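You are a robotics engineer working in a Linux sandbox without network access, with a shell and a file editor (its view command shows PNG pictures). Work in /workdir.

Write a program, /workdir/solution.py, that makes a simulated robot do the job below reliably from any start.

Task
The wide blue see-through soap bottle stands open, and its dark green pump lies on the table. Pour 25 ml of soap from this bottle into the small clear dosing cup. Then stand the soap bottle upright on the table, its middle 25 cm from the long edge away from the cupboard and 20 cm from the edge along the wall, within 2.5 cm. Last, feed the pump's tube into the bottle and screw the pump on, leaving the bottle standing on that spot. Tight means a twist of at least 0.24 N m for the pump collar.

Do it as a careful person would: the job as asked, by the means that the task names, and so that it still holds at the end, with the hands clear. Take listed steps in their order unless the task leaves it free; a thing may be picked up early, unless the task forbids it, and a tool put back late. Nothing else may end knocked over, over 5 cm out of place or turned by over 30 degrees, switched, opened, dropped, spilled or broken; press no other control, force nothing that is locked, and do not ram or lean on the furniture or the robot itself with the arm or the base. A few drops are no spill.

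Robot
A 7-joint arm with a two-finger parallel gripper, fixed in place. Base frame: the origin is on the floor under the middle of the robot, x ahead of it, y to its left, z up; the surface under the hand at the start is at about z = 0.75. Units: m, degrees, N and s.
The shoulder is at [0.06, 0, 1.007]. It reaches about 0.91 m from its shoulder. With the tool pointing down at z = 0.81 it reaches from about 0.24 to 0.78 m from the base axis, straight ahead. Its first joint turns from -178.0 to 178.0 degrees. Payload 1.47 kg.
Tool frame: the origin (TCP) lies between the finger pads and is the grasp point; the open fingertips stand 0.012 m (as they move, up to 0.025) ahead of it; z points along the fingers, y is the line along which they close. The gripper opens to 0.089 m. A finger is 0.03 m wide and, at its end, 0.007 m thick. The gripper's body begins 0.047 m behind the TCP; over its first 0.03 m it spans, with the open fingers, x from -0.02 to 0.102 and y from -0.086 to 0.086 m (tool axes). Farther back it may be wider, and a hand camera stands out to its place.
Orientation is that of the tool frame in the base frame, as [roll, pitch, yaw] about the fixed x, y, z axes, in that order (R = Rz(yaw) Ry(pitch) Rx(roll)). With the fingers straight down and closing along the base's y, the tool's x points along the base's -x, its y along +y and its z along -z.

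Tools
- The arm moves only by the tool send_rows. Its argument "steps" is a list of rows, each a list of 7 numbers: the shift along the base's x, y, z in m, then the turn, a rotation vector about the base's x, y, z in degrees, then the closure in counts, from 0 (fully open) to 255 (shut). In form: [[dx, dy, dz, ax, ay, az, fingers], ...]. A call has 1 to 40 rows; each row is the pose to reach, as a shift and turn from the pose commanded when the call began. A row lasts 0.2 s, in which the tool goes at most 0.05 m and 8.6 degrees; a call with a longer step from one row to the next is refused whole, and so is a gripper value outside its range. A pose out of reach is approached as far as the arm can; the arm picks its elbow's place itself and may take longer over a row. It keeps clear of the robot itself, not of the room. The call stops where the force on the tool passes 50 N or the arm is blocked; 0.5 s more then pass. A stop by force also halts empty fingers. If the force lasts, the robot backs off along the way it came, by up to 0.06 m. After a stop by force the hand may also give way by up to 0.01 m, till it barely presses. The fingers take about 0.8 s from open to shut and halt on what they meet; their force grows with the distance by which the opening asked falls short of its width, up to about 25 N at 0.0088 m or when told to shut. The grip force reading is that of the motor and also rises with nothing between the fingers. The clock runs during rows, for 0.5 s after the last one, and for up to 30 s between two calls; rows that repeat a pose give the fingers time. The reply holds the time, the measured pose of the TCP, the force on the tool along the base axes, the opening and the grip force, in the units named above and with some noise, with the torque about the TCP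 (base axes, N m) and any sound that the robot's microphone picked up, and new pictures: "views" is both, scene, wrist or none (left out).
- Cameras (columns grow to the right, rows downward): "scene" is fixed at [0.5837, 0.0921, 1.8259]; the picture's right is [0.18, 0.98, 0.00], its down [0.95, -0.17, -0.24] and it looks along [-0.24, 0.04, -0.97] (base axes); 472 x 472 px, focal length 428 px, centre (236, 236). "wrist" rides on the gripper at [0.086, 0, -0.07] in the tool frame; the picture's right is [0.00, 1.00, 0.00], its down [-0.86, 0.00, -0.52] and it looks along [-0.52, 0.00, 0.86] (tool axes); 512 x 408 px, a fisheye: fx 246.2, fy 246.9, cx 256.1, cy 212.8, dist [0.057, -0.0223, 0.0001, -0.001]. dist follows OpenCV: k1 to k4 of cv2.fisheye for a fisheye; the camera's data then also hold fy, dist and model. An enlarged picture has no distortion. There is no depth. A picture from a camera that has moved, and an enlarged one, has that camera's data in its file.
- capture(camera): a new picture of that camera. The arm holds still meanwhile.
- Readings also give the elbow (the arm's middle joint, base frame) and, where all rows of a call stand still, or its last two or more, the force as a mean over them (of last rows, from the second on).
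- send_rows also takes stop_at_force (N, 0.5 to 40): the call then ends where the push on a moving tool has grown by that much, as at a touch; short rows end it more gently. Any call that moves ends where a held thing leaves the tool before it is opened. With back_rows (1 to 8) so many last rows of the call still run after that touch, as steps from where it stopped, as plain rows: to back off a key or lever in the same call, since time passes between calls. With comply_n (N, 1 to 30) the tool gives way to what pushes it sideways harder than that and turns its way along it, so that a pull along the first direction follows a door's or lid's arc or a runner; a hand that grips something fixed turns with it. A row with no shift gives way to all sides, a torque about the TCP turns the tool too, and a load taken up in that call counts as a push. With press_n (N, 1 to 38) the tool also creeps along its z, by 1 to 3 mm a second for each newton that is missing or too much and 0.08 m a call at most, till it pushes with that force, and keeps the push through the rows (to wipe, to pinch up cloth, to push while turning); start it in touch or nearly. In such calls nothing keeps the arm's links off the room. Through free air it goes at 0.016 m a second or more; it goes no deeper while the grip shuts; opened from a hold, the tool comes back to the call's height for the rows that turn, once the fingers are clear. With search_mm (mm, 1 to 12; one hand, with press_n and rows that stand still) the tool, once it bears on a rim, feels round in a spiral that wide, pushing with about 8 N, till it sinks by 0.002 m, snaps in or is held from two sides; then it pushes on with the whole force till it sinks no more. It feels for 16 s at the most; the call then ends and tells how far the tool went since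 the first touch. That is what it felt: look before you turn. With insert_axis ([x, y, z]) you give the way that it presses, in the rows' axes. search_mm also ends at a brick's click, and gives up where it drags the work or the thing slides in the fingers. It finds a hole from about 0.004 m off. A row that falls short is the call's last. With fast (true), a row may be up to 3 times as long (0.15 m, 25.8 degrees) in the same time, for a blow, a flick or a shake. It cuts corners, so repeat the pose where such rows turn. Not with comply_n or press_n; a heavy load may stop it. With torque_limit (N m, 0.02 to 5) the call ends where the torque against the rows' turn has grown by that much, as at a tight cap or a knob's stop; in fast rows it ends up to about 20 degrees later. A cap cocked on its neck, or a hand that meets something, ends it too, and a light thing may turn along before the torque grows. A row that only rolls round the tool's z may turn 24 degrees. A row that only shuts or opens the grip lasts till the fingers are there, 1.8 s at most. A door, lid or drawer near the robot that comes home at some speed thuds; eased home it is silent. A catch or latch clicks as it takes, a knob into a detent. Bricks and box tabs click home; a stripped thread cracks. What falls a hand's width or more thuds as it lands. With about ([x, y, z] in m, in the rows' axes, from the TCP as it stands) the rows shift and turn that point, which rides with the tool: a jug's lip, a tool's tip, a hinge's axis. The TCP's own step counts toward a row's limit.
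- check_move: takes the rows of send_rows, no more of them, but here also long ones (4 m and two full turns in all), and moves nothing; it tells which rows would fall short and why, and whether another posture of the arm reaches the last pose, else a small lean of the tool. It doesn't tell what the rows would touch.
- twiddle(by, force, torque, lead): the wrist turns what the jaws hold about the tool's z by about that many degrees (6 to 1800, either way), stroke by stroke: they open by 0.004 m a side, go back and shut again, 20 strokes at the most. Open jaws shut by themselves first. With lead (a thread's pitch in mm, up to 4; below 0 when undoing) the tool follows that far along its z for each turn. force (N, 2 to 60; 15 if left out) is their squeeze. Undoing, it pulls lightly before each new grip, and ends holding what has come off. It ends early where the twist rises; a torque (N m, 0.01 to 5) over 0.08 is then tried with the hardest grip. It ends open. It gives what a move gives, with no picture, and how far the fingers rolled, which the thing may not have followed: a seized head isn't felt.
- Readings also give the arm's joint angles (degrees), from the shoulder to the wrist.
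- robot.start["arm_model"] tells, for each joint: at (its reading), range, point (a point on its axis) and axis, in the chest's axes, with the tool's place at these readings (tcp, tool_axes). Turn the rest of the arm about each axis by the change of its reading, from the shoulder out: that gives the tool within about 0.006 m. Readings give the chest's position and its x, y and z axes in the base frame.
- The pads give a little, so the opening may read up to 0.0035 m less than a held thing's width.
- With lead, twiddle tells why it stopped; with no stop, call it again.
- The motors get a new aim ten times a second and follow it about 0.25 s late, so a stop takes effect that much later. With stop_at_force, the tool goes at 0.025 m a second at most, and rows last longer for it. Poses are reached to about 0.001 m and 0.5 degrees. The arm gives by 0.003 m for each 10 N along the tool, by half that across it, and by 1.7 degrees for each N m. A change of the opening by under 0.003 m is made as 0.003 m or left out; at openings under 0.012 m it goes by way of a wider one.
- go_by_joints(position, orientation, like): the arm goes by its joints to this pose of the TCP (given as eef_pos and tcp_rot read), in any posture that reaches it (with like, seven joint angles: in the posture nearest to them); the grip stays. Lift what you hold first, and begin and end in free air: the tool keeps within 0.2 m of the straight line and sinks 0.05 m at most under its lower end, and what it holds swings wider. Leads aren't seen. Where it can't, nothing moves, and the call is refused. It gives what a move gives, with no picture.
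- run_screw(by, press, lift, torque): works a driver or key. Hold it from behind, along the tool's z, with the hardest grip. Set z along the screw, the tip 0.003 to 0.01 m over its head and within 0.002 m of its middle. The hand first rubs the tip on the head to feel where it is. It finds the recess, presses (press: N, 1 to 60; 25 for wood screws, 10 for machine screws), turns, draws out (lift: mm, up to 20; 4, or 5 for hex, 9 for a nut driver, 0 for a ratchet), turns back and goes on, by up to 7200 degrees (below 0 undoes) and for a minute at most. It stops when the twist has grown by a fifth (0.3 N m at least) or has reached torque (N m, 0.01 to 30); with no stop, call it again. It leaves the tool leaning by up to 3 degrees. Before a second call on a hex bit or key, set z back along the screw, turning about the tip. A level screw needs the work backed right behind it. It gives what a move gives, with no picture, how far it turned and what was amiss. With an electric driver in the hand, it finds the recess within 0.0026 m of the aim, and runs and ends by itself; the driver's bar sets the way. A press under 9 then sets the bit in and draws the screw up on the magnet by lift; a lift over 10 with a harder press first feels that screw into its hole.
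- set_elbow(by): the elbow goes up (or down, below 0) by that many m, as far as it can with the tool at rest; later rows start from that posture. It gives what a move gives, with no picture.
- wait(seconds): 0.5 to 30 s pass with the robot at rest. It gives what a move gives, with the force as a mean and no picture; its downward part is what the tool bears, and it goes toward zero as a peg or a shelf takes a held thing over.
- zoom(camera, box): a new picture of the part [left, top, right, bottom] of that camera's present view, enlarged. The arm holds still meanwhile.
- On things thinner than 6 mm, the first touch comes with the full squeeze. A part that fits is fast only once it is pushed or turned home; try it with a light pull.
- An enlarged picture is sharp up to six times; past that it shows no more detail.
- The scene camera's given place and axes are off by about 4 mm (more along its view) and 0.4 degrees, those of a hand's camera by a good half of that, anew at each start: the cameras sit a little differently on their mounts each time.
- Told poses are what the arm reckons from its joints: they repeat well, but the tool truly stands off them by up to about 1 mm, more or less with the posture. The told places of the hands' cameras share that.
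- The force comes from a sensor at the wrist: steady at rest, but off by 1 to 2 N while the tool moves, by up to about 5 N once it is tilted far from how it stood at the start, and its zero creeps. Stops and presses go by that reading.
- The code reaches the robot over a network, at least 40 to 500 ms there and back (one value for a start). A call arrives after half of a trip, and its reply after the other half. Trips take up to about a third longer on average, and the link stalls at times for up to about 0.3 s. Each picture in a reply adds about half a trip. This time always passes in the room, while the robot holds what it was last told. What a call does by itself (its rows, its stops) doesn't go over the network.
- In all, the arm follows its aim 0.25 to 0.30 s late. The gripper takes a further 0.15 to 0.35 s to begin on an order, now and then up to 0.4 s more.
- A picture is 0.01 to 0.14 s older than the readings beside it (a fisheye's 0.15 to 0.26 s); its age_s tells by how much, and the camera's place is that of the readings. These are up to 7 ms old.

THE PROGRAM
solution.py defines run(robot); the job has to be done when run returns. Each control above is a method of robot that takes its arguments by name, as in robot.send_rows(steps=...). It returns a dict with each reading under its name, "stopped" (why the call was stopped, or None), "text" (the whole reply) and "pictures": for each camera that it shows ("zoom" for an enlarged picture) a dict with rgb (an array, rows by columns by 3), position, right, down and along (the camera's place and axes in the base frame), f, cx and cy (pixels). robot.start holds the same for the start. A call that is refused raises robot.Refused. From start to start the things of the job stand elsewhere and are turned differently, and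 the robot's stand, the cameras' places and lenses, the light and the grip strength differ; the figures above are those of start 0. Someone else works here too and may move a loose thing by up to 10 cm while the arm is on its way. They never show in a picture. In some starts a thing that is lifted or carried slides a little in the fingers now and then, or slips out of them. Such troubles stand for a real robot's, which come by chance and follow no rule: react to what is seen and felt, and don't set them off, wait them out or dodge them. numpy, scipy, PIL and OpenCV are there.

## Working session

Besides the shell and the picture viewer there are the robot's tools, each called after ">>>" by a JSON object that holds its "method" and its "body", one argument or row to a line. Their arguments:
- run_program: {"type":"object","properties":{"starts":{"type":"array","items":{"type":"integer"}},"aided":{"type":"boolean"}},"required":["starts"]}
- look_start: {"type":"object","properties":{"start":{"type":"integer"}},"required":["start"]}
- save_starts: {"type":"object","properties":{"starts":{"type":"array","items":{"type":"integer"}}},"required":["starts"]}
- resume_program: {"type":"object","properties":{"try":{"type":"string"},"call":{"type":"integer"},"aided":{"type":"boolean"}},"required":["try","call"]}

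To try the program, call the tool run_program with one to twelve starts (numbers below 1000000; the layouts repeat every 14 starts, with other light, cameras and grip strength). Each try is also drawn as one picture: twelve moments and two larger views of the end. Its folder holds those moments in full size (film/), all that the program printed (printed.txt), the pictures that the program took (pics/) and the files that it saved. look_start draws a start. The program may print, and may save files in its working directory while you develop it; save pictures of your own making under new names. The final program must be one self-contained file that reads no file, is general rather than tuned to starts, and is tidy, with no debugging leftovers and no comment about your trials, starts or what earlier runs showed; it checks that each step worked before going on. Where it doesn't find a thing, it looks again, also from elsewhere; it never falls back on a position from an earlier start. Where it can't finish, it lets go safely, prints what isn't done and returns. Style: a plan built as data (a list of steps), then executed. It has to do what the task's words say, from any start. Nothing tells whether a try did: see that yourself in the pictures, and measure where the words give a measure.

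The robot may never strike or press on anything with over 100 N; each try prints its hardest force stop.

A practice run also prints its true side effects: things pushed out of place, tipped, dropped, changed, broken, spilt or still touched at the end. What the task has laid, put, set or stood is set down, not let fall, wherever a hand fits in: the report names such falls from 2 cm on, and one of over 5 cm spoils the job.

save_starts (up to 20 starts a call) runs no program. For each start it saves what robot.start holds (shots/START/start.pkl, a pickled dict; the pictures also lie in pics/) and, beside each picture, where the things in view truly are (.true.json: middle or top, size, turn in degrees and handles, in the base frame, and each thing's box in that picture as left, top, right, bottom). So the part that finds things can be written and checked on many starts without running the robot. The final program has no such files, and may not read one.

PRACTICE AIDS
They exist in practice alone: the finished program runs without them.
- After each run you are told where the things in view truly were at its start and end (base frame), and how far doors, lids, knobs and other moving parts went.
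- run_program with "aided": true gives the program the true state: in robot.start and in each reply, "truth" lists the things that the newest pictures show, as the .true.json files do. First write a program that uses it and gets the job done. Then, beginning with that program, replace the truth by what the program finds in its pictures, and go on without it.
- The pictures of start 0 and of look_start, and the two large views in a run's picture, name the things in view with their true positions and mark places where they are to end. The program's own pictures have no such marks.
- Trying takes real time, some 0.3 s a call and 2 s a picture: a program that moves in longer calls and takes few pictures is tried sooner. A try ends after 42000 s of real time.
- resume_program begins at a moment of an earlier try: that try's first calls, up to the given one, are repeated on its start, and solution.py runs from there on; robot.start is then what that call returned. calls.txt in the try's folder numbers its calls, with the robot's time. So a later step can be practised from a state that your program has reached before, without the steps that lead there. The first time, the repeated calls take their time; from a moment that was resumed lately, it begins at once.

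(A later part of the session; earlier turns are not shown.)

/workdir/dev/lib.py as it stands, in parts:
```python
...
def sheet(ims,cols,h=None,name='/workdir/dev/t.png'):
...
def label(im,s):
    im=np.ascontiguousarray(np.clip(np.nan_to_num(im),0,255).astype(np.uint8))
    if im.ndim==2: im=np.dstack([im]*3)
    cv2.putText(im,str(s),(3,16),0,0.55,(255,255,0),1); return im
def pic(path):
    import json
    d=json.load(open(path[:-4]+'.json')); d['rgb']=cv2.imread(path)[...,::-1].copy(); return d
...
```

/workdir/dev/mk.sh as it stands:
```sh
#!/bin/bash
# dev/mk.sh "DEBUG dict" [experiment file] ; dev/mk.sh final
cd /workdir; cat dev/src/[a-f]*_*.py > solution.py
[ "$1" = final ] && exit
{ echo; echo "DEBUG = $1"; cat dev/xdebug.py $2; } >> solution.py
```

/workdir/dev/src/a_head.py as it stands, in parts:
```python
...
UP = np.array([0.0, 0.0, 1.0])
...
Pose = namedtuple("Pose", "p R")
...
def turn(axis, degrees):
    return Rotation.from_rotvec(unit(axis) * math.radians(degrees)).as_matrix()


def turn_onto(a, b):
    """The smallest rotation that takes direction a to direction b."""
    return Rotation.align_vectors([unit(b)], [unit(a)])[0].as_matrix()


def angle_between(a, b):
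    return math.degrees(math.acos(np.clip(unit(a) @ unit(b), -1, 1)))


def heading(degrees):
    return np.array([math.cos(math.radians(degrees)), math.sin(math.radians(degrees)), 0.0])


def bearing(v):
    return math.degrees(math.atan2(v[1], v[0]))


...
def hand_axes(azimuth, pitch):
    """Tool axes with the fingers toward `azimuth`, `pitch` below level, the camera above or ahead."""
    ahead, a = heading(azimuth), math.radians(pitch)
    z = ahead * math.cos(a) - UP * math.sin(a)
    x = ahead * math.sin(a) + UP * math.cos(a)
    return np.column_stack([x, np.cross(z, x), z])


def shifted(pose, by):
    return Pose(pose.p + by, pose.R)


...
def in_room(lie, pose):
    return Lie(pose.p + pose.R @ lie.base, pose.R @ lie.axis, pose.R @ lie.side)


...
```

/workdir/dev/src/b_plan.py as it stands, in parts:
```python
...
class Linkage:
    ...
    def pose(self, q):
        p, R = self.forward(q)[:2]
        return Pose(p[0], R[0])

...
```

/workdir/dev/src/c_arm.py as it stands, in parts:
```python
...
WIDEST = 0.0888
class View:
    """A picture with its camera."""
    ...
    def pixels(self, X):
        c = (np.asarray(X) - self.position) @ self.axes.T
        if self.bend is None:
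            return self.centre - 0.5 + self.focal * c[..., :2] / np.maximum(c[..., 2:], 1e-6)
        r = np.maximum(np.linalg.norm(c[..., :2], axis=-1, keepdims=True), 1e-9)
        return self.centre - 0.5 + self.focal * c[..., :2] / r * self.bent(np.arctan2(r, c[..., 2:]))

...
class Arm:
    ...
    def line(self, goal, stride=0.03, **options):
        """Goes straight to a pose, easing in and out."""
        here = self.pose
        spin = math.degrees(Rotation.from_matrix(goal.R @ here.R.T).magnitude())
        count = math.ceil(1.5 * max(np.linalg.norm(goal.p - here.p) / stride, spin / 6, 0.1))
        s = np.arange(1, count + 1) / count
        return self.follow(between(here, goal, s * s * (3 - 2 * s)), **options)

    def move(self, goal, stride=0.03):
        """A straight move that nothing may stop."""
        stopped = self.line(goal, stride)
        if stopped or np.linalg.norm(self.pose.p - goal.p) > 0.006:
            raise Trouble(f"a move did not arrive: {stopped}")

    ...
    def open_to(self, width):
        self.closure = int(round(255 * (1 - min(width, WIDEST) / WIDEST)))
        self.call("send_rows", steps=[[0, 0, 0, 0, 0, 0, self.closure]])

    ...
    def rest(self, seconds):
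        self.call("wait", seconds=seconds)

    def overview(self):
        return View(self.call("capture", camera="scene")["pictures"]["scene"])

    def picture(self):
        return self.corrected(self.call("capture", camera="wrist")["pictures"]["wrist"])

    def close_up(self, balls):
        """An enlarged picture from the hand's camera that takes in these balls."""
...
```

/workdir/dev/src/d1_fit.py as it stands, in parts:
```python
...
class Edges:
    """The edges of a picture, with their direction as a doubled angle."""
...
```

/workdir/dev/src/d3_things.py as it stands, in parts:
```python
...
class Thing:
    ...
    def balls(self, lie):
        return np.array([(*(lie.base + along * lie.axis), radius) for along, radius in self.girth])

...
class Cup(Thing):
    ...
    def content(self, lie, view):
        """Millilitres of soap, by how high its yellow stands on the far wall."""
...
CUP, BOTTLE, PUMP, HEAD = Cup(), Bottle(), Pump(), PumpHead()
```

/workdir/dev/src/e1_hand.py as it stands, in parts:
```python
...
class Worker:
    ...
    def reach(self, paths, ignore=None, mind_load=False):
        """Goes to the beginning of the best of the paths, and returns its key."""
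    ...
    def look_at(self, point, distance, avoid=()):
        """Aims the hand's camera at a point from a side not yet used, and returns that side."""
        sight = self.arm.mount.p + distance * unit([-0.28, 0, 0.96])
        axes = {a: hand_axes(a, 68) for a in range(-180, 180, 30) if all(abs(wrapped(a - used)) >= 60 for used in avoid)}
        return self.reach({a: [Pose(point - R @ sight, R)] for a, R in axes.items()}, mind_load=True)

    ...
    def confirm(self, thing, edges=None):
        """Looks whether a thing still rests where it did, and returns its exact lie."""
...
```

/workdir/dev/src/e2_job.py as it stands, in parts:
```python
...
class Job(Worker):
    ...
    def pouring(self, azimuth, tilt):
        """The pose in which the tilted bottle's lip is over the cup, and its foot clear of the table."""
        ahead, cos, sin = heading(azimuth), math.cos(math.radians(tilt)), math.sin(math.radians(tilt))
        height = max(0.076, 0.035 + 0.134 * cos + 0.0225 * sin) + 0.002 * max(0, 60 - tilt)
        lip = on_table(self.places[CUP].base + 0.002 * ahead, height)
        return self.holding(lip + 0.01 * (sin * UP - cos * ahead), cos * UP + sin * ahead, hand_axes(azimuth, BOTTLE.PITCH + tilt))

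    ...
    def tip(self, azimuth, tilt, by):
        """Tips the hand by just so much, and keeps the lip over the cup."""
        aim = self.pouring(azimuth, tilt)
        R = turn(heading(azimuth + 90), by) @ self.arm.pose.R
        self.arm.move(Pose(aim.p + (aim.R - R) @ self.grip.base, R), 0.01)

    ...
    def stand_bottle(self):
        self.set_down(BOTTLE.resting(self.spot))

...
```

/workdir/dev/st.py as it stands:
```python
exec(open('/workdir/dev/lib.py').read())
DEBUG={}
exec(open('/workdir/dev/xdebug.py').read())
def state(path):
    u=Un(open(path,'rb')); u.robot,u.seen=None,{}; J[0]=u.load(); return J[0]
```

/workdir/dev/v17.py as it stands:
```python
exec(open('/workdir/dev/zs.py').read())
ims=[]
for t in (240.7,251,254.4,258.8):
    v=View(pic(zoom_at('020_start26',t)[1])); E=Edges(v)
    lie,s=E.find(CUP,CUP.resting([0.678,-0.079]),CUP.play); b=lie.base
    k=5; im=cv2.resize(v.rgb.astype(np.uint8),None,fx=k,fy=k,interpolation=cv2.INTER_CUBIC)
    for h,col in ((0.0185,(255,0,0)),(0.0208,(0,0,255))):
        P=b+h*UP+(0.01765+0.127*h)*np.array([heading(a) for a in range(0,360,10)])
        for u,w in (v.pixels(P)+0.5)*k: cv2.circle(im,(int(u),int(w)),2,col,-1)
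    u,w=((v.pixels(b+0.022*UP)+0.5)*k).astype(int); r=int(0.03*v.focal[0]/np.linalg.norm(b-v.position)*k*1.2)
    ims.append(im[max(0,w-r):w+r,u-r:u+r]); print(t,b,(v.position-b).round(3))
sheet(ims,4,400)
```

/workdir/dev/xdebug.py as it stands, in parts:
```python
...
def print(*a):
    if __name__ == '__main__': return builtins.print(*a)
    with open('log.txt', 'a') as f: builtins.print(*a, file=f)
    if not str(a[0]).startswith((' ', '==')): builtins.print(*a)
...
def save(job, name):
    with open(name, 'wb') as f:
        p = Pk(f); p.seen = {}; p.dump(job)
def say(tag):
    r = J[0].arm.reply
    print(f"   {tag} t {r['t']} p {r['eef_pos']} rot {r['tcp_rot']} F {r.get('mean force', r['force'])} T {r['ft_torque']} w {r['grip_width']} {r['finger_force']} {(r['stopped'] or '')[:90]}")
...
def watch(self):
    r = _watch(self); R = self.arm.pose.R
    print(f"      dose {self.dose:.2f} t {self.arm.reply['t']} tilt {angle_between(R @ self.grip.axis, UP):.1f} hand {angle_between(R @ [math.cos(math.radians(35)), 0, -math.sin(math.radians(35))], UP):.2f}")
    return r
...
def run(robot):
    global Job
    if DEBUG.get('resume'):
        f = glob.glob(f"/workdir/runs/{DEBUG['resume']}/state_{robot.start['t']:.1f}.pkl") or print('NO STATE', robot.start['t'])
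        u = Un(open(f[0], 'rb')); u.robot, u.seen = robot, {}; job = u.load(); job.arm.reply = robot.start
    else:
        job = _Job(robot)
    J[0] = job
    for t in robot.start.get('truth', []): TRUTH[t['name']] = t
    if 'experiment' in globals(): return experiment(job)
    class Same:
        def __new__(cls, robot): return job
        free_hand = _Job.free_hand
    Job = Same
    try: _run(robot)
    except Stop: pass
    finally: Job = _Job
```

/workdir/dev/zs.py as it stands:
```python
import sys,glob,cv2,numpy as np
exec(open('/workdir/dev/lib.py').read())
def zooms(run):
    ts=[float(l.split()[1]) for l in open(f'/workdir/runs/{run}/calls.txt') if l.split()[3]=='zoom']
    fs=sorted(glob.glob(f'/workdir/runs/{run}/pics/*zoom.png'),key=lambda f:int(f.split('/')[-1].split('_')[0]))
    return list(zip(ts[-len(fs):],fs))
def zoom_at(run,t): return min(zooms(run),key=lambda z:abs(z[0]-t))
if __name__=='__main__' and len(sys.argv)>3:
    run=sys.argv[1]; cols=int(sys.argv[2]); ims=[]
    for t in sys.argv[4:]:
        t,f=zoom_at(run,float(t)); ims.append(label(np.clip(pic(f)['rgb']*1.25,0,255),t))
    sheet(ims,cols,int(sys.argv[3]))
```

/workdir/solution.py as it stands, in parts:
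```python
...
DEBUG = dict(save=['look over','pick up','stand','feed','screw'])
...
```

View /workdir/dev/t.png

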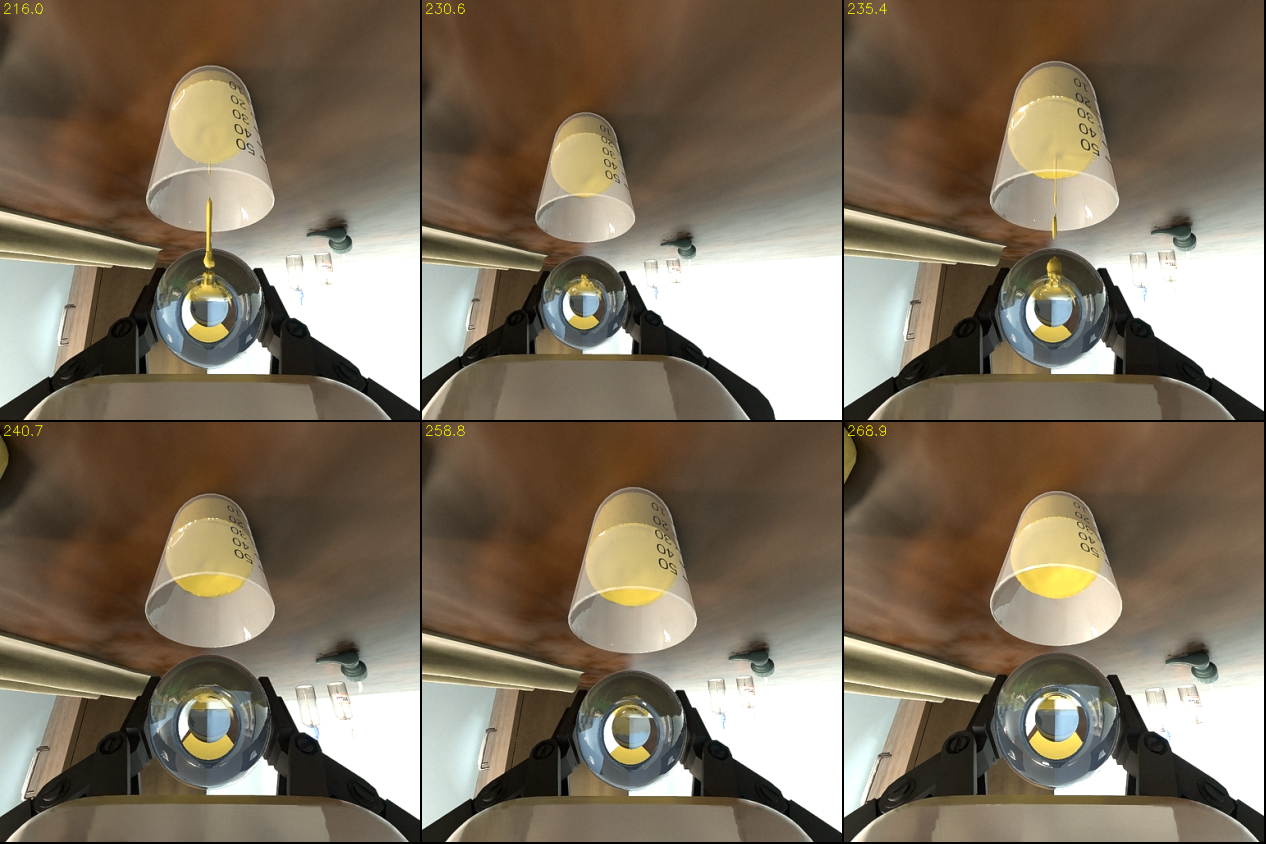

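```bash
cd /workdir; grep -n " 95.0 s\| 325.9 s\| 294.4 s" runs/020_start26/calls.txt
cat > dev/x2.py <<'EOF'
def experiment(job):
    arm = job.arm
    azimuth = job.reach({a: [job.pouring(a, tilt) for tilt in (40, 55, 70, 85, 100)] for a in range(-180, 180, 15)}, ignore=CUP, mind_load=True)
    for tilt in (55, 70, 80, 86, 88):
        job.watch(); arm.move(job.pouring(azimuth, tilt), 0.015)
    job.watch()
    def quick():
        mouth = BOTTLE.balls(in_room(job.grip, arm.pose))[2:]
        v = arm.close_up(np.vstack([CUP.balls(job.places[CUP]), mouth]))
        d = CUP.content(job.places[CUP], v)
        print(f"      quick {d:.2f} t {arm.reply['t']} tilt {angle_between(arm.pose.R @ job.grip.axis, UP):.2f}")
        return d
    d = 0
    for i in range(40):
        tilt += 0.2; job.tip(azimuth, tilt, 0.2)
        d = quick()
        if d > 0:
            arm.rest(0.5); d = quick()
        if d > 20: break
    for i in range(8):
        arm.rest(1.0); quick()
    job.watch()
    job.tip(azimuth, tilt - 10, -10)
    for i in range(6):
        quick(); arm.rest(3.0)
    job.watch()
    arm.move(job.pouring(azimuth, 55), 0.015); quick()
    arm.move(job.pouring(azimuth, 80), 0.015); quick(); job.watch()
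    arm.rest(0.5); save(job, f"state_{arm.reply['t']:.1f}.pkl")
EOF
dev/mk.sh "dict(resume='020_start26', fits=0)" dev/x2.py
```

```text
58:58 95.0 s wait
176:176 294.4 s wait
193:193 325.9 s wait
```

>>> {"method": "resume_program", "body": {
  "try": "020_start26",
  "call": 58,
  "aided": true
}}

```text
start 26: the program ran to its end; ended at 256 s after 162 calls; force stops 0; side effects: soap bottle tipped; soap bottle is still touched; picture: runs/021_start26/film.png
truly, at the start (base frame, m): soap pump bottle middle [0.393, 0.07, 0.817], turned 81.0 degrees; dosing cup middle [0.678, -0.079, 0.774], turned -80.0 degrees; table top top [0.7, -0.025, 0.75], turned 0.0 degrees; jar lid middle [0.59, -0.2, 0.779], turned 0.0 degrees; bottle cap middle [0.6, -0.33, 0.831], turned -85.0 degrees; medium travel bottle middle [0.6, -0.33, 0.793], turned -85.0 degrees; sponge middle [0.72, -0.2, 0.766]; soap pump middle [0.656, 0.151, 0.76], slid to -0.0 (shut 0.0, open 0.011)
truly, at the end (base frame, m): soap pump bottle middle [0.724, -0.034, 0.83], turned 165.0 degrees; dosing cup middle [0.678, -0.079, 0.774], turned -80.0 degrees; table top top [0.7, -0.025, 0.75], turned 0.0 degrees; sponge middle [0.72, -0.2, 0.766]; soap pump middle [0.656, 0.151, 0.76], slid to -0.0 (shut 0.0, open 0.011); pump swivel middle [0.653, 0.172, 0.763], turned to -0.0 degrees (shut 0.0, open 360.0); pump collar middle [0.654, 0.239, 0.771], turned 0.0 degrees; bottle cap middle [0.6, -0.33, 0.831], turned -85.0 degrees; medium travel bottle middle [0.6, -0.33, 0.793], turned -85.0 degrees; khaki cloth middle [0.997, -0.174, 0.764], its own corners [[0.858, -0.308, 0.753], [1.08, -0.386, 0.753], [1.149, -0.044, 0.753], [0.932, 0.038, 0.753]], 52% lying open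; spray top middle [0.761, 0.333, 0.811], turned 20.0 degrees; blue spray button middle [0.761, 0.333, 0.874], slid to -0.0 (shut 0.0, open 0.005); tall spray bottle middle [0.761, 0.333, 0.803], turned 20.0 degrees; spray top middle [0.699, 0.343, 0.803], turned -25.0 degrees; spray hood middle [0.699, 0.343, 0.856], turned -25.0 degrees; white spray button middle [0.699, 0.343, 0.859], slid to -0.0 (shut 0.0, open 0.005)
truly, parts that move: soap pump slides from 0 (shut) to 11 (open) mm: -0 at the start, -0 to -0 on the way, -0 at the end; white spray button slides from 0 (shut) to 5 (open) mm: -0 at the start, -0 to -0 on the way, -0 at the end; pump swivel turns from 0 (shut) to 360 (open) degrees: -0 at the start, -0 to -0 on the way, -0 at the end; blue spray button slides from 0 (shut) to 5 (open) mm: -0 at the start, -0 to -0 on the way, -0 at the end; kitchen scale tare button slides from 0 (shut) to 2 (open) mm: -0 at the start, -0 to -0 on the way, -0 at the end
```

```bash
cd /workdir; cat runs/021_start26/log.txt | cut -c1-120 | awk '{printf "%s | ", $0; if (NR%3==0) print ""}' | sed 's/  */ /g'
```

```text
 dose 0.00 t 105.0 tilt 35.4 hand 40.50 | dose 0.00 t 108.6 tilt 55.4 hand 60.20 | dose 0.00 t 111.9 tilt 68.9 hand 74.80 | 
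 dose 0.00 t 115.0 tilt 80.9 hand 86.00 | dose 0.00 t 117.8 tilt 85.4 hand 90.90 | dose 0.00 t 120.5 tilt 88.6 hand 93.50 | 
 quick 0.00 t 123.2 tilt 88.66 | quick 0.00 t 124.6 tilt 89.06 | quick 0.00 t 126.0 tilt 89.06 | 
 quick 0.00 t 127.3 tilt 89.56 | quick 0.00 t 128.6 tilt 89.46 | quick 0.00 t 129.9 tilt 89.96 | 
 quick 0.00 t 131.3 tilt 89.96 | quick 2.17 t 132.7 tilt 90.36 | quick 4.00 t 134.2 tilt 90.36 | 
 quick 3.88 t 135.5 tilt 90.36 | quick 4.00 t 137.0 tilt 90.36 | quick 4.61 t 138.4 tilt 90.76 | 
 quick 5.22 t 140.0 tilt 90.76 | quick 5.83 t 141.3 tilt 90.76 | quick 6.07 t 142.9 tilt 90.76 | 
 quick 6.20 t 144.4 tilt 91.16 | quick 6.07 t 146.0 tilt 91.16 | quick 5.95 t 147.3 tilt 91.16 | 
 quick 6.07 t 148.9 tilt 91.16 | quick 6.93 t 150.4 tilt 91.46 | quick 7.54 t 151.9 tilt 91.56 | 
 quick 7.54 t 153.2 tilt 91.56 | quick 7.54 t 154.8 tilt 91.56 | quick 7.54 t 156.2 tilt 91.56 | 
 quick 7.54 t 157.8 tilt 91.56 | quick 7.17 t 159.2 tilt 91.96 | quick 7.41 t 160.8 tilt 91.96 | 
 quick 7.41 t 162.2 tilt 91.96 | quick 7.66 t 163.7 tilt 91.96 | quick 7.41 t 165.0 tilt 92.46 | 
 quick 7.54 t 166.5 tilt 92.36 | quick 7.54 t 167.9 tilt 92.46 | quick 7.66 t 169.4 tilt 92.36 | 
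 quick 7.05 t 170.8 tilt 92.86 | quick 7.29 t 172.3 tilt 92.86 | quick 7.17 t 173.6 tilt 92.86 | 
 quick 7.29 t 175.2 tilt 92.86 | quick 6.68 t 176.6 tilt 93.26 | quick 6.56 t 178.1 tilt 93.26 | 
 quick 6.56 t 179.4 tilt 93.26 | quick 6.56 t 181.1 tilt 93.26 | quick 7.29 t 182.4 tilt 93.66 | 
 quick 7.29 t 184.0 tilt 93.66 | quick 6.20 t 185.3 tilt 93.66 | quick 6.07 t 186.8 tilt 93.66 | 
 quick 5.83 t 188.2 tilt 94.06 | quick 5.83 t 189.9 tilt 94.06 | quick 5.83 t 191.3 tilt 94.06 | 
 quick 5.83 t 192.8 tilt 94.06 | quick 16.85 t 194.1 tilt 94.06 | quick 18.10 t 195.7 tilt 94.06 | 
 quick 18.35 t 197.1 tilt 94.55 | quick 18.23 t 198.8 tilt 94.55 | quick 17.85 t 200.2 tilt 94.56 | 
 quick 20.11 t 201.7 tilt 94.55 | quick 20.11 t 203.8 tilt 94.55 | quick 19.98 t 205.8 tilt 94.55 | 
 quick 20.11 t 207.9 tilt 94.55 | quick 20.11 t 210.0 tilt 94.55 | quick 19.98 t 212.0 tilt 94.55 | 
 quick 19.98 t 214.2 tilt 94.55 | quick 19.98 t 216.3 tilt 94.55 | quick 19.98 t 218.3 tilt 94.55 | 
 dose 18.73 t 218.3 tilt 92.0 hand 99.50 | quick 18.85 t 221.7 tilt 82.14 | quick 18.85 t 225.8 tilt 82.24 | 
 quick 18.73 t 229.9 tilt 82.24 | quick 18.73 t 233.9 tilt 82.24 | quick 18.85 t 238.0 tilt 82.24 | 
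 quick 18.73 t 242.1 tilt 82.24 | dose 18.60 t 246.2 tilt 81.9 hand 89.70 | quick 20.67 t 250.0 tilt 54.86 | 
 quick 19.85 t 252.7 tilt 80.26 | dose 18.73 t 252.7 tilt 80.3 hand 88.10 | 
```

```bash
cd /workdir; python3 dev/zs.py 021_start26 6 300 131.5 132.9 134.4 138.6 141.5 144.6 150.6 152.1 165.2 176.8 182.6 185.5 190.1 193.0 194.3 195.9 200.4 201.9
```

```text
(no output)
```

View /workdir/dev/t.png

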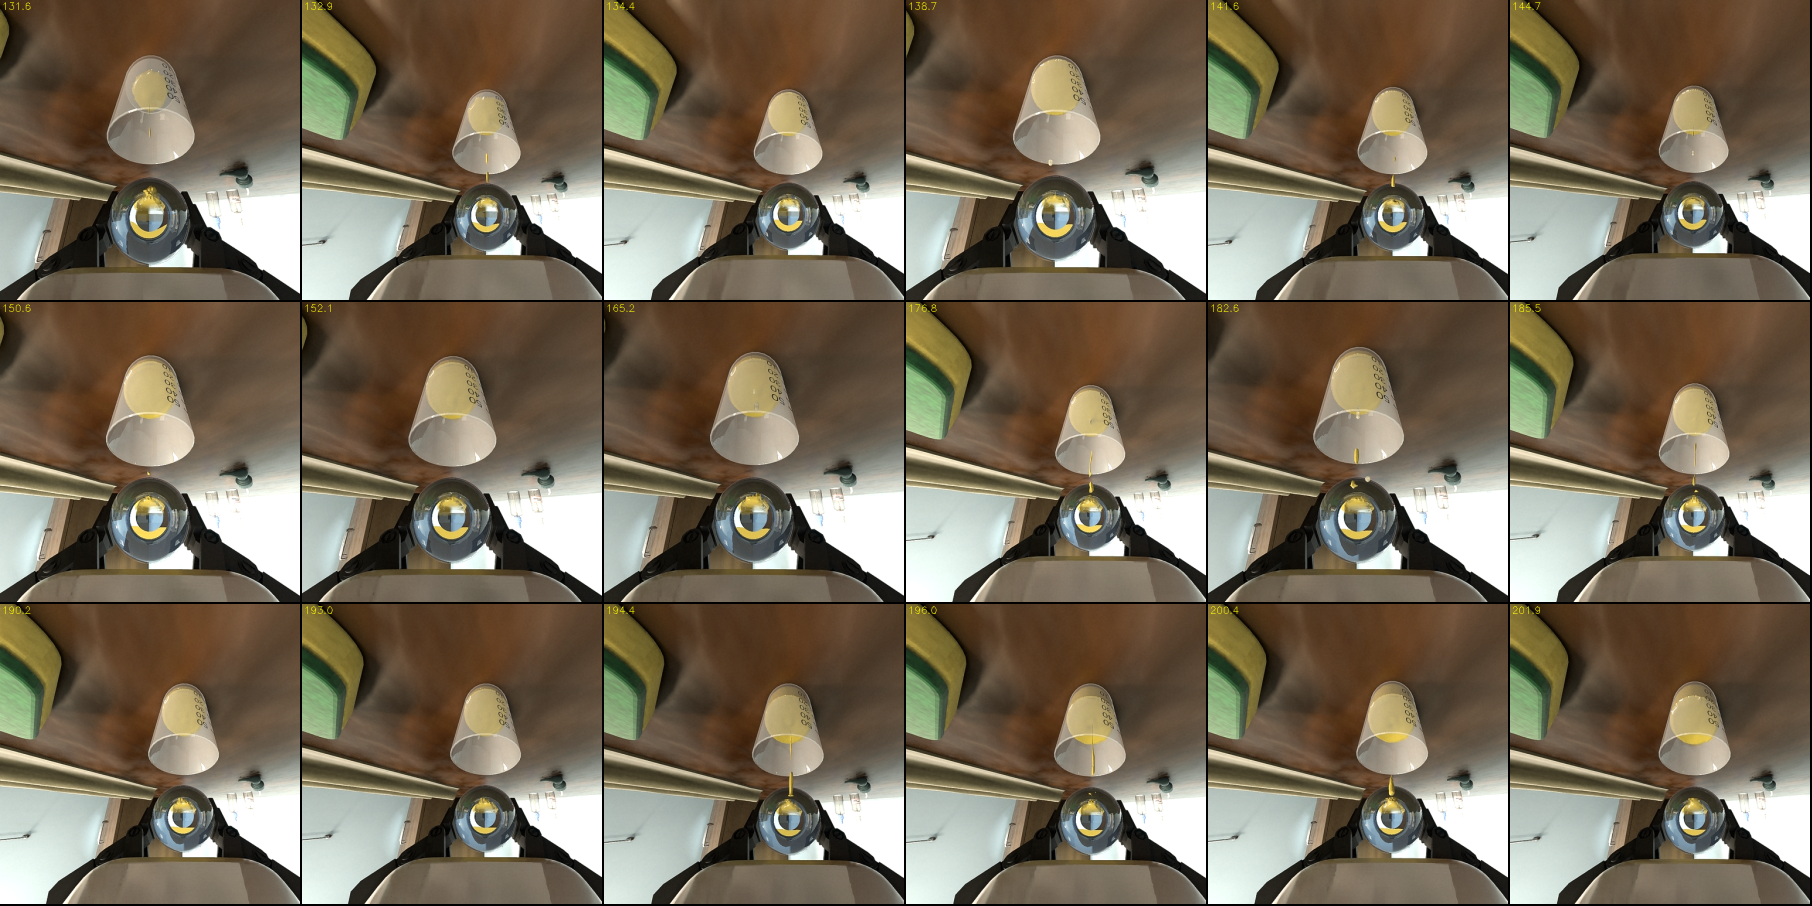

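```bash
cd /workdir; cat > dev/v18.py <<'EOF'
import sys
sys.argv=['x']
exec(open('/workdir/dev/st.py').read())
exec(open('/workdir/dev/zs.py').read().split("exec(open('/workdir/dev/lib.py').read())")[1])
job=state(glob.glob('/workdir/runs/021_start26/state_*.pkl')[0])
cup=job.places[CUP]
ims=[]
for t,f in zooms('021_start26'):
    if not 149<t<204: continue
    v=View(pic(f))
    c=v.pixels(cup.base+0.03*UP); s=v.focal[0]*0.036/np.linalg.norm(cup.base+0.03*UP-v.position)
    M=np.array([[2*s/200,0,c[0]-s],[0,2*s/200,c[1]-s*1.05]])
    im=cv2.warpAffine(v.rgb,M,(200,270),flags=cv2.WARP_INVERSE_MAP|cv2.INTER_AREA)
    ims.append(label(im*1.2,t))
print(len(ims),v.size)
sheet(ims,9)
EOF
python3 dev/v18.py; cat runs/021_start26/pics/$(ls runs/021_start26/pics | grep json | tail -1)
```

```text
37 [512 512]
{"position": [0.6375, -0.1229, 0.8483], "right": [-0.7088, 0.7055, 0.0035], "down": [0.3086, 0.3056, 0.9007], "along": [0.6343, 0.6395, -0.4343], "f": 211.0, "cx": 257.2, "cy": 288.8, "age_s": 0.253}
```

View /workdir/dev/t.png

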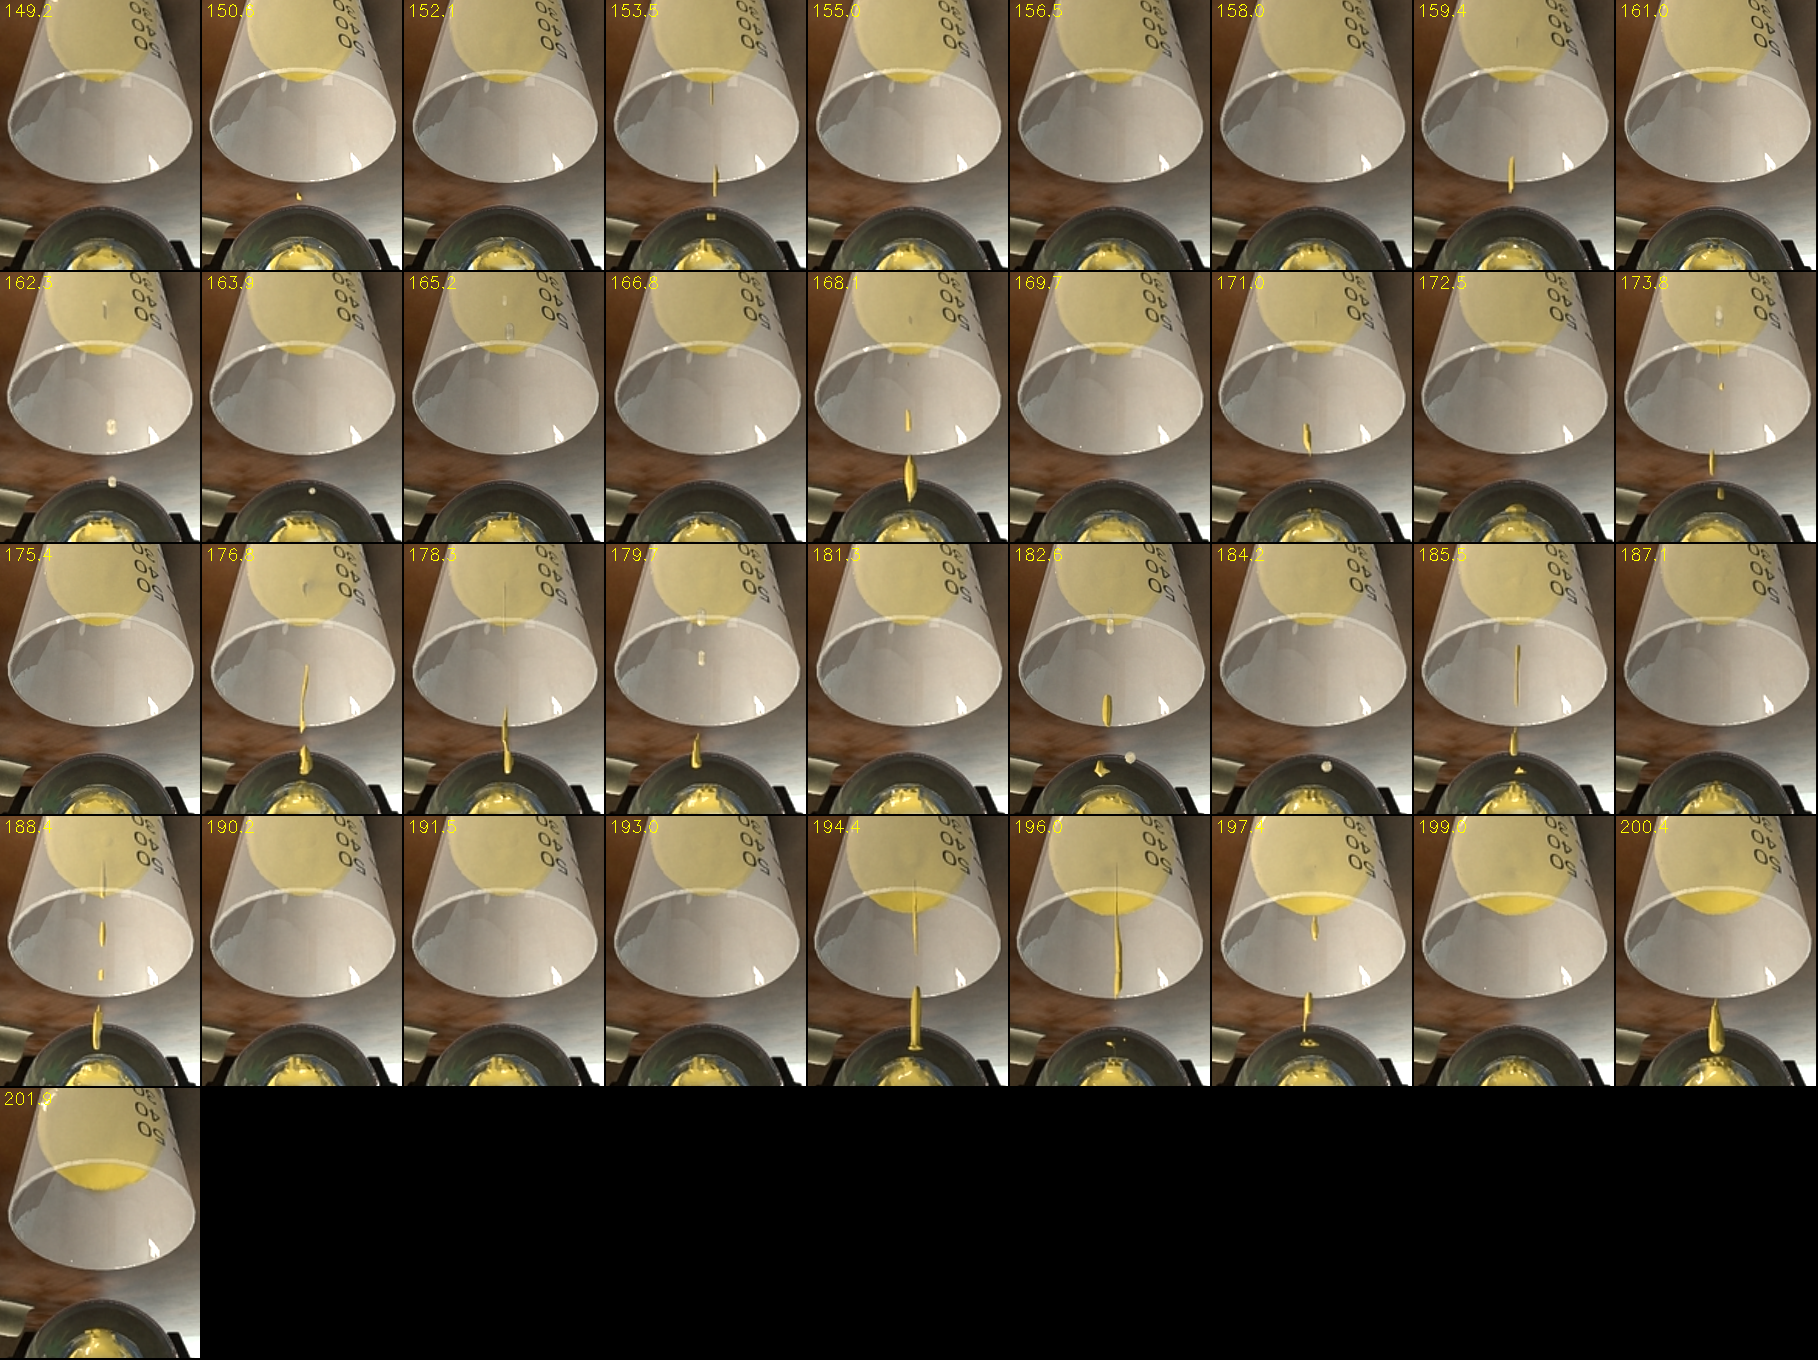

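```bash
cd /workdir; grep -n " 19[0-4]\.[0-9] s" runs/021_start26/calls.txt; ls runs/021_start26/state*
python3 - <<'EOF'
s=open('dev/xdebug.py').read()
s=s.replace('''f = glob.glob(f"/workdir/runs/{DEBUG['resume']}/state_{robot.start['t']:.1f}.pkl")''','''f = glob.glob(f"/workdir/runs/{DEBUG['resume']}/state_{DEBUG.get('state', robot.start['t']):.1f}.pkl")''')
s+='''
def quick(job, tag=''):
    v = job.arm.close_up(CUP.balls(job.places[CUP])); e = Edges(v)
    d = CUP.content(job.confirm(CUP, e), v)
    print(f"      level {d:.2f} t {job.arm.reply['t']} {tag}")
    return d
def empty_cup(job):
    """Turns the cup over, so that the report tells how much was in it."""
    arm, base = job.arm, job.places[CUP].base
    def path(a):
        R = hand_axes(a, 50); g = Pose(base + 0.036 * UP, R)
        return [shifted(g, 0.12 * UP - 0.04 * heading(a)), shifted(g, 0.05 * UP - 0.02 * heading(a)), g, shifted(g, 0.1 * UP)] + [Pose(g.p + 0.14 * UP, R @ turn(UP, r)) for r in (0, 60, 120, 180)]
    arm.open_to(WIDEST)
    a = job.reach({a: path(a) for a in range(-180, 180, 30)}, ignore=CUP)
    P = path(a)
    arm.line(P[1]); arm.line(P[2]); arm.open_to(0.04); say('cup gripped'); arm.line(P[3]); arm.line(P[2]); arm.open_to(WIDEST); arm.line(P[1]); quick(job, 'after lift')
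    arm.line(P[2]); arm.open_to(0.04)
    for p in P[3:]: arm.line(p)
    arm.line(Pose(P[-1].p, turn_onto(P[-1].R @ P[2].R.T @ UP, -UP) @ P[-1].R))
    arm.rest(10); arm.picture()
'''
open('dev/xdebug.py','w').write(s)
EOF
cat > dev/x2.py <<'EOF'
def experiment(job):
    arm = job.arm
    azimuth = bearing(arm.pose.R @ job.grip.axis)
    quick(job, 'start')
    job.tip(azimuth, 82, -10); quick(job, 'back')
    arm.rest(10); quick(job, 'waited')
    arm.rest(30); quick(job, 'waited')
    arm.overview(); quick(job, 'scene')
    arm.move(job.pouring(azimuth, 70), 0.015); quick(job, '70')
    arm.move(job.pouring(azimuth, 55), 0.015); quick(job, '55')
    arm.move(job.pouring(azimuth, 40), 0.015); quick(job, '40')
    arm.move(job.pouring(azimuth, 55), 0.015)
    arm.move(job.pouring(azimuth, 80), 0.015); quick(job, '80')
    arm.move(job.pouring(azimuth, 55), 0.015); arm.move(job.pouring(azimuth, 40), 0.015)
    job.stand_bottle()
    job.look_at(job.places[CUP].base + 0.024 * UP, 0.2); quick(job, 'stood')
    empty_cup(job)
EOF
dev/mk.sh "dict(resume='021_start26', state=$(ls runs/021_start26/state* | sed 's/.*state_//; s/.pkl//'), fits=0)" dev/x2.py
```

```text
167:167 190.2 s zoom
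168:168 191.3 s send_rows
169:169 191.5 s zoom
170:170 192.8 s wait
171:171 193.0 s zoom
172:172 194.1 s send_rows
173:173 194.4 s zoom
runs/021_start26/state_256.0.pkl
```

>>> {"method": "resume_program", "body": {
  "try": "021_start26",
  "call": 170
}}

```text
start 26: the program ran to its end; ended at 329 s after 56 calls; force stops 0; side effects: dosing cup tipped; spilled 9 ml or g; dosing cup was pushed out of place; dosing cup is still touched; something was spilt; picture: runs/022_start26/film.png
truly, at the start (base frame, m): soap pump bottle middle [0.393, 0.07, 0.817], turned 81.0 degrees; dosing cup middle [0.678, -0.079, 0.774], turned -80.0 degrees; table top top [0.7, -0.025, 0.75], turned 0.0 degrees; jar lid middle [0.59, -0.2, 0.779], turned 0.0 degrees; bottle cap middle [0.6, -0.33, 0.831], turned -85.0 degrees; medium travel bottle middle [0.6, -0.33, 0.793], turned -85.0 degrees; sponge middle [0.72, -0.2, 0.766]; soap pump middle [0.656, 0.151, 0.76], slid to -0.0 (shut 0.0, open 0.011)
truly, at the end (base frame, m): soap pump bottle middle [0.486, 0.408, 0.817], turned -30.0 degrees; dosing cup middle [0.682, -0.085, 0.94], turned 76.0 degrees; table top top [0.7, -0.025, 0.75], turned 0.0 degrees; sponge middle [0.72, -0.2, 0.766]; jar lid middle [0.59, -0.2, 0.779], turned 0.0 degrees; bottle cap middle [0.6, -0.33, 0.831], turned -85.0 degrees; soap pump middle [0.656, 0.151, 0.76], slid to -0.0 (shut 0.0, open 0.011); medium travel bottle middle [0.6, -0.33, 0.793], turned -85.0 degrees; funnel middle [0.795, -0.32, 0.787], turned 110.0 degrees; pump collar middle [0.654, 0.239, 0.771], turned 0.0 degrees; khaki cloth middle [0.997, -0.174, 0.764], its own corners [[0.858, -0.308, 0.753], [1.08, -0.386, 0.753], [1.149,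 -0.044, 0.753], [0.932, 0.038, 0.753]], 52% lying open; blue spray button middle [0.761, 0.333, 0.874], slid to -0.0 (shut 0.0, open 0.005); white spray button middle [0.699, 0.343, 0.859], slid to -0.0 (shut 0.0, open 0.005); spray hood middle [0.699, 0.343, 0.856], turned -25.0 degrees; spray top middle [0.761, 0.333, 0.811], turned 20.0 degrees; spray top middle [0.699, 0.343, 0.803], turned -25.0 degrees
truly, parts that move: soap pump slides from 0 (shut) to 11 (open) mm: -0 at the start, -0 to -0 on the way, -0 at the end; pump swivel turns from 0 (shut) to 360 (open) degrees: -0 at the start, -0 to -0 on the way, -0 at the end; white spray button slides from 0 (shut) to 5 (open) mm: -0 at the start, -0 to -0 on the way, -0 at the end; blue spray button slides from 0 (shut) to 5 (open) mm: -0 at the start, -0 to -0 on the way, -0 at the end
```

```bash
cd /workdir; cat runs/022_start26/log.txt | cut -c1-200
```

```text
      level 5.10 t 192.5 start
      level 5.95 t 194.6 back
      level 6.07 t 206.0 waited
      level 6.07 t 237.3 waited
      level 6.07 t 237.3 scene
      level 6.44 t 240.2 70
      level 6.68 t 242.4 55
      level 7.29 t 244.7 40
      level 6.07 t 249.0 80
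   send_rows{'stop_at_force': 3.5} t 263.7 p [0.4875, 0.4065, 0.8364] rot [-179.3, -42.6, -15.6] F [-0.1, -0.9, 0.3] T [0.08, 0.03, 0.1] w 0.0609 25.0 stopped in row 8: the force on the tool changed b
      level 7.90 t 276.8 stood
   cup gripped t 287.8 p [0.6792, -0.0802, 0.785] rot [179.8, -40.1, 0.3] F [0.25, -1.16, 0.64] T [0.1, 0.01, 0.1] w 0.0455 15.9 
      level 8.51 t 295.1 after lift
   send_rows{} t 317.9 p [0.678, -0.0848, 0.9303] rot [1.1, 76.1, 0.1] F [0.1, -1.2, 0.2] T [-0.12, -0.1, 0.24] w 0.0448 14.4 stopped in row 17: the arm was blocked; the commanded pose is now the meas
```

```bash
cd /workdir; for r in 020_start26 021_start26 022_start26; do echo $r; ls -l --time-style=full-iso runs/$r | awk '{print $7,$9}' | cut -c1-8,19- | sort | tr '\n' ' '; echo; ls -l --time-style=full-iso runs/$r/pics/*.png | awk '{print $7}' | cut -c1-8 | sort | sed -n '1p;$p'; done; ls -ld --time-style=full-iso runs/019* runs/018* runs/015*| cut -c30-; ls -l --time-style=full-iso dev/x2.py dev/v18.py dev/v17.py solution.py
```

```text
020_start26
  00:00:00 calls.txt 00:00:00 film.png 19:16:29 solution.py 19:17:13 state_47.6.pkl 19:18:08 state_95.0.pkl 19:38:38 state_294.4.pkl 19:39:15 state_325.9.pkl 19:39:35 state_338.6.pkl 19:40:14 state_360.3.pkl 19:40:53 state_383.2.pkl 19:41:27 state_404.8.pkl 19:42:03 state_426.6.pkl 19:42:41 state_448.1.pkl 19:43:14 state_471.2.pkl 19:43:44 state_494.1.pkl 19:44:09 pics 19:44:10 log.txt 19:44:10 printed.txt 19:44:27 film 
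00:00:00
00:00:00
021_start26
  00:00:00 calls.txt 00:00:00 film.png 19:52:31 printed.txt 19:52:31 solution.py 20:47:36 pics 20:47:37 log.txt 20:47:41 state_256.0.pkl 20:48:15 film 
00:00:00
00:00:00
022_start26
  00:00:00 calls.txt 00:00:00 film.png 20:56:05 solution.py 20:56:06 printed.txt 21:36:54 log.txt 21:37:52 pics 21:38:26 film 
00:00:00
00:00:00
 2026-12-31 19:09:49.827207223 +0000 runs/015_start2
 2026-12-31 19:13:44.191217108 +0000 runs/018_start14
 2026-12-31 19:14:51.991219968 +0000 runs/019_start15
 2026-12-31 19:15:10.315220741 +0000 runs/019_start17
 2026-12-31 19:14:58.403220238 +0000 runs/019_start18
 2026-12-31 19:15:22.011221234 +0000 runs/019_start19
 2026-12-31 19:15:00.279220317 +0000 runs/019_start22
 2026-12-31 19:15:15.863220975 +0000 runs/019_start23
 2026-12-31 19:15:14.699220926 +0000 runs/019_start25
 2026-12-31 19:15:03.915220471 +0000 runs/019_start26
 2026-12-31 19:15:16.831221016 +0000 runs/019_start27
-rw-r--r-- 1 agent agent   728 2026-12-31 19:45:33.207811597 +0000 dev/v17.py
-rw-r--r-- 1 agent agent   643 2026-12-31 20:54:20.055471691 +0000 dev/v18.py
-rw-r--r-- 1 agent agent   791 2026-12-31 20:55:34.380451168 +0000 dev/x2.py
-rw-r--r-- 1 agent agent 64479 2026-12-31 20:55:34.395528868 +0000 solution.py
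```

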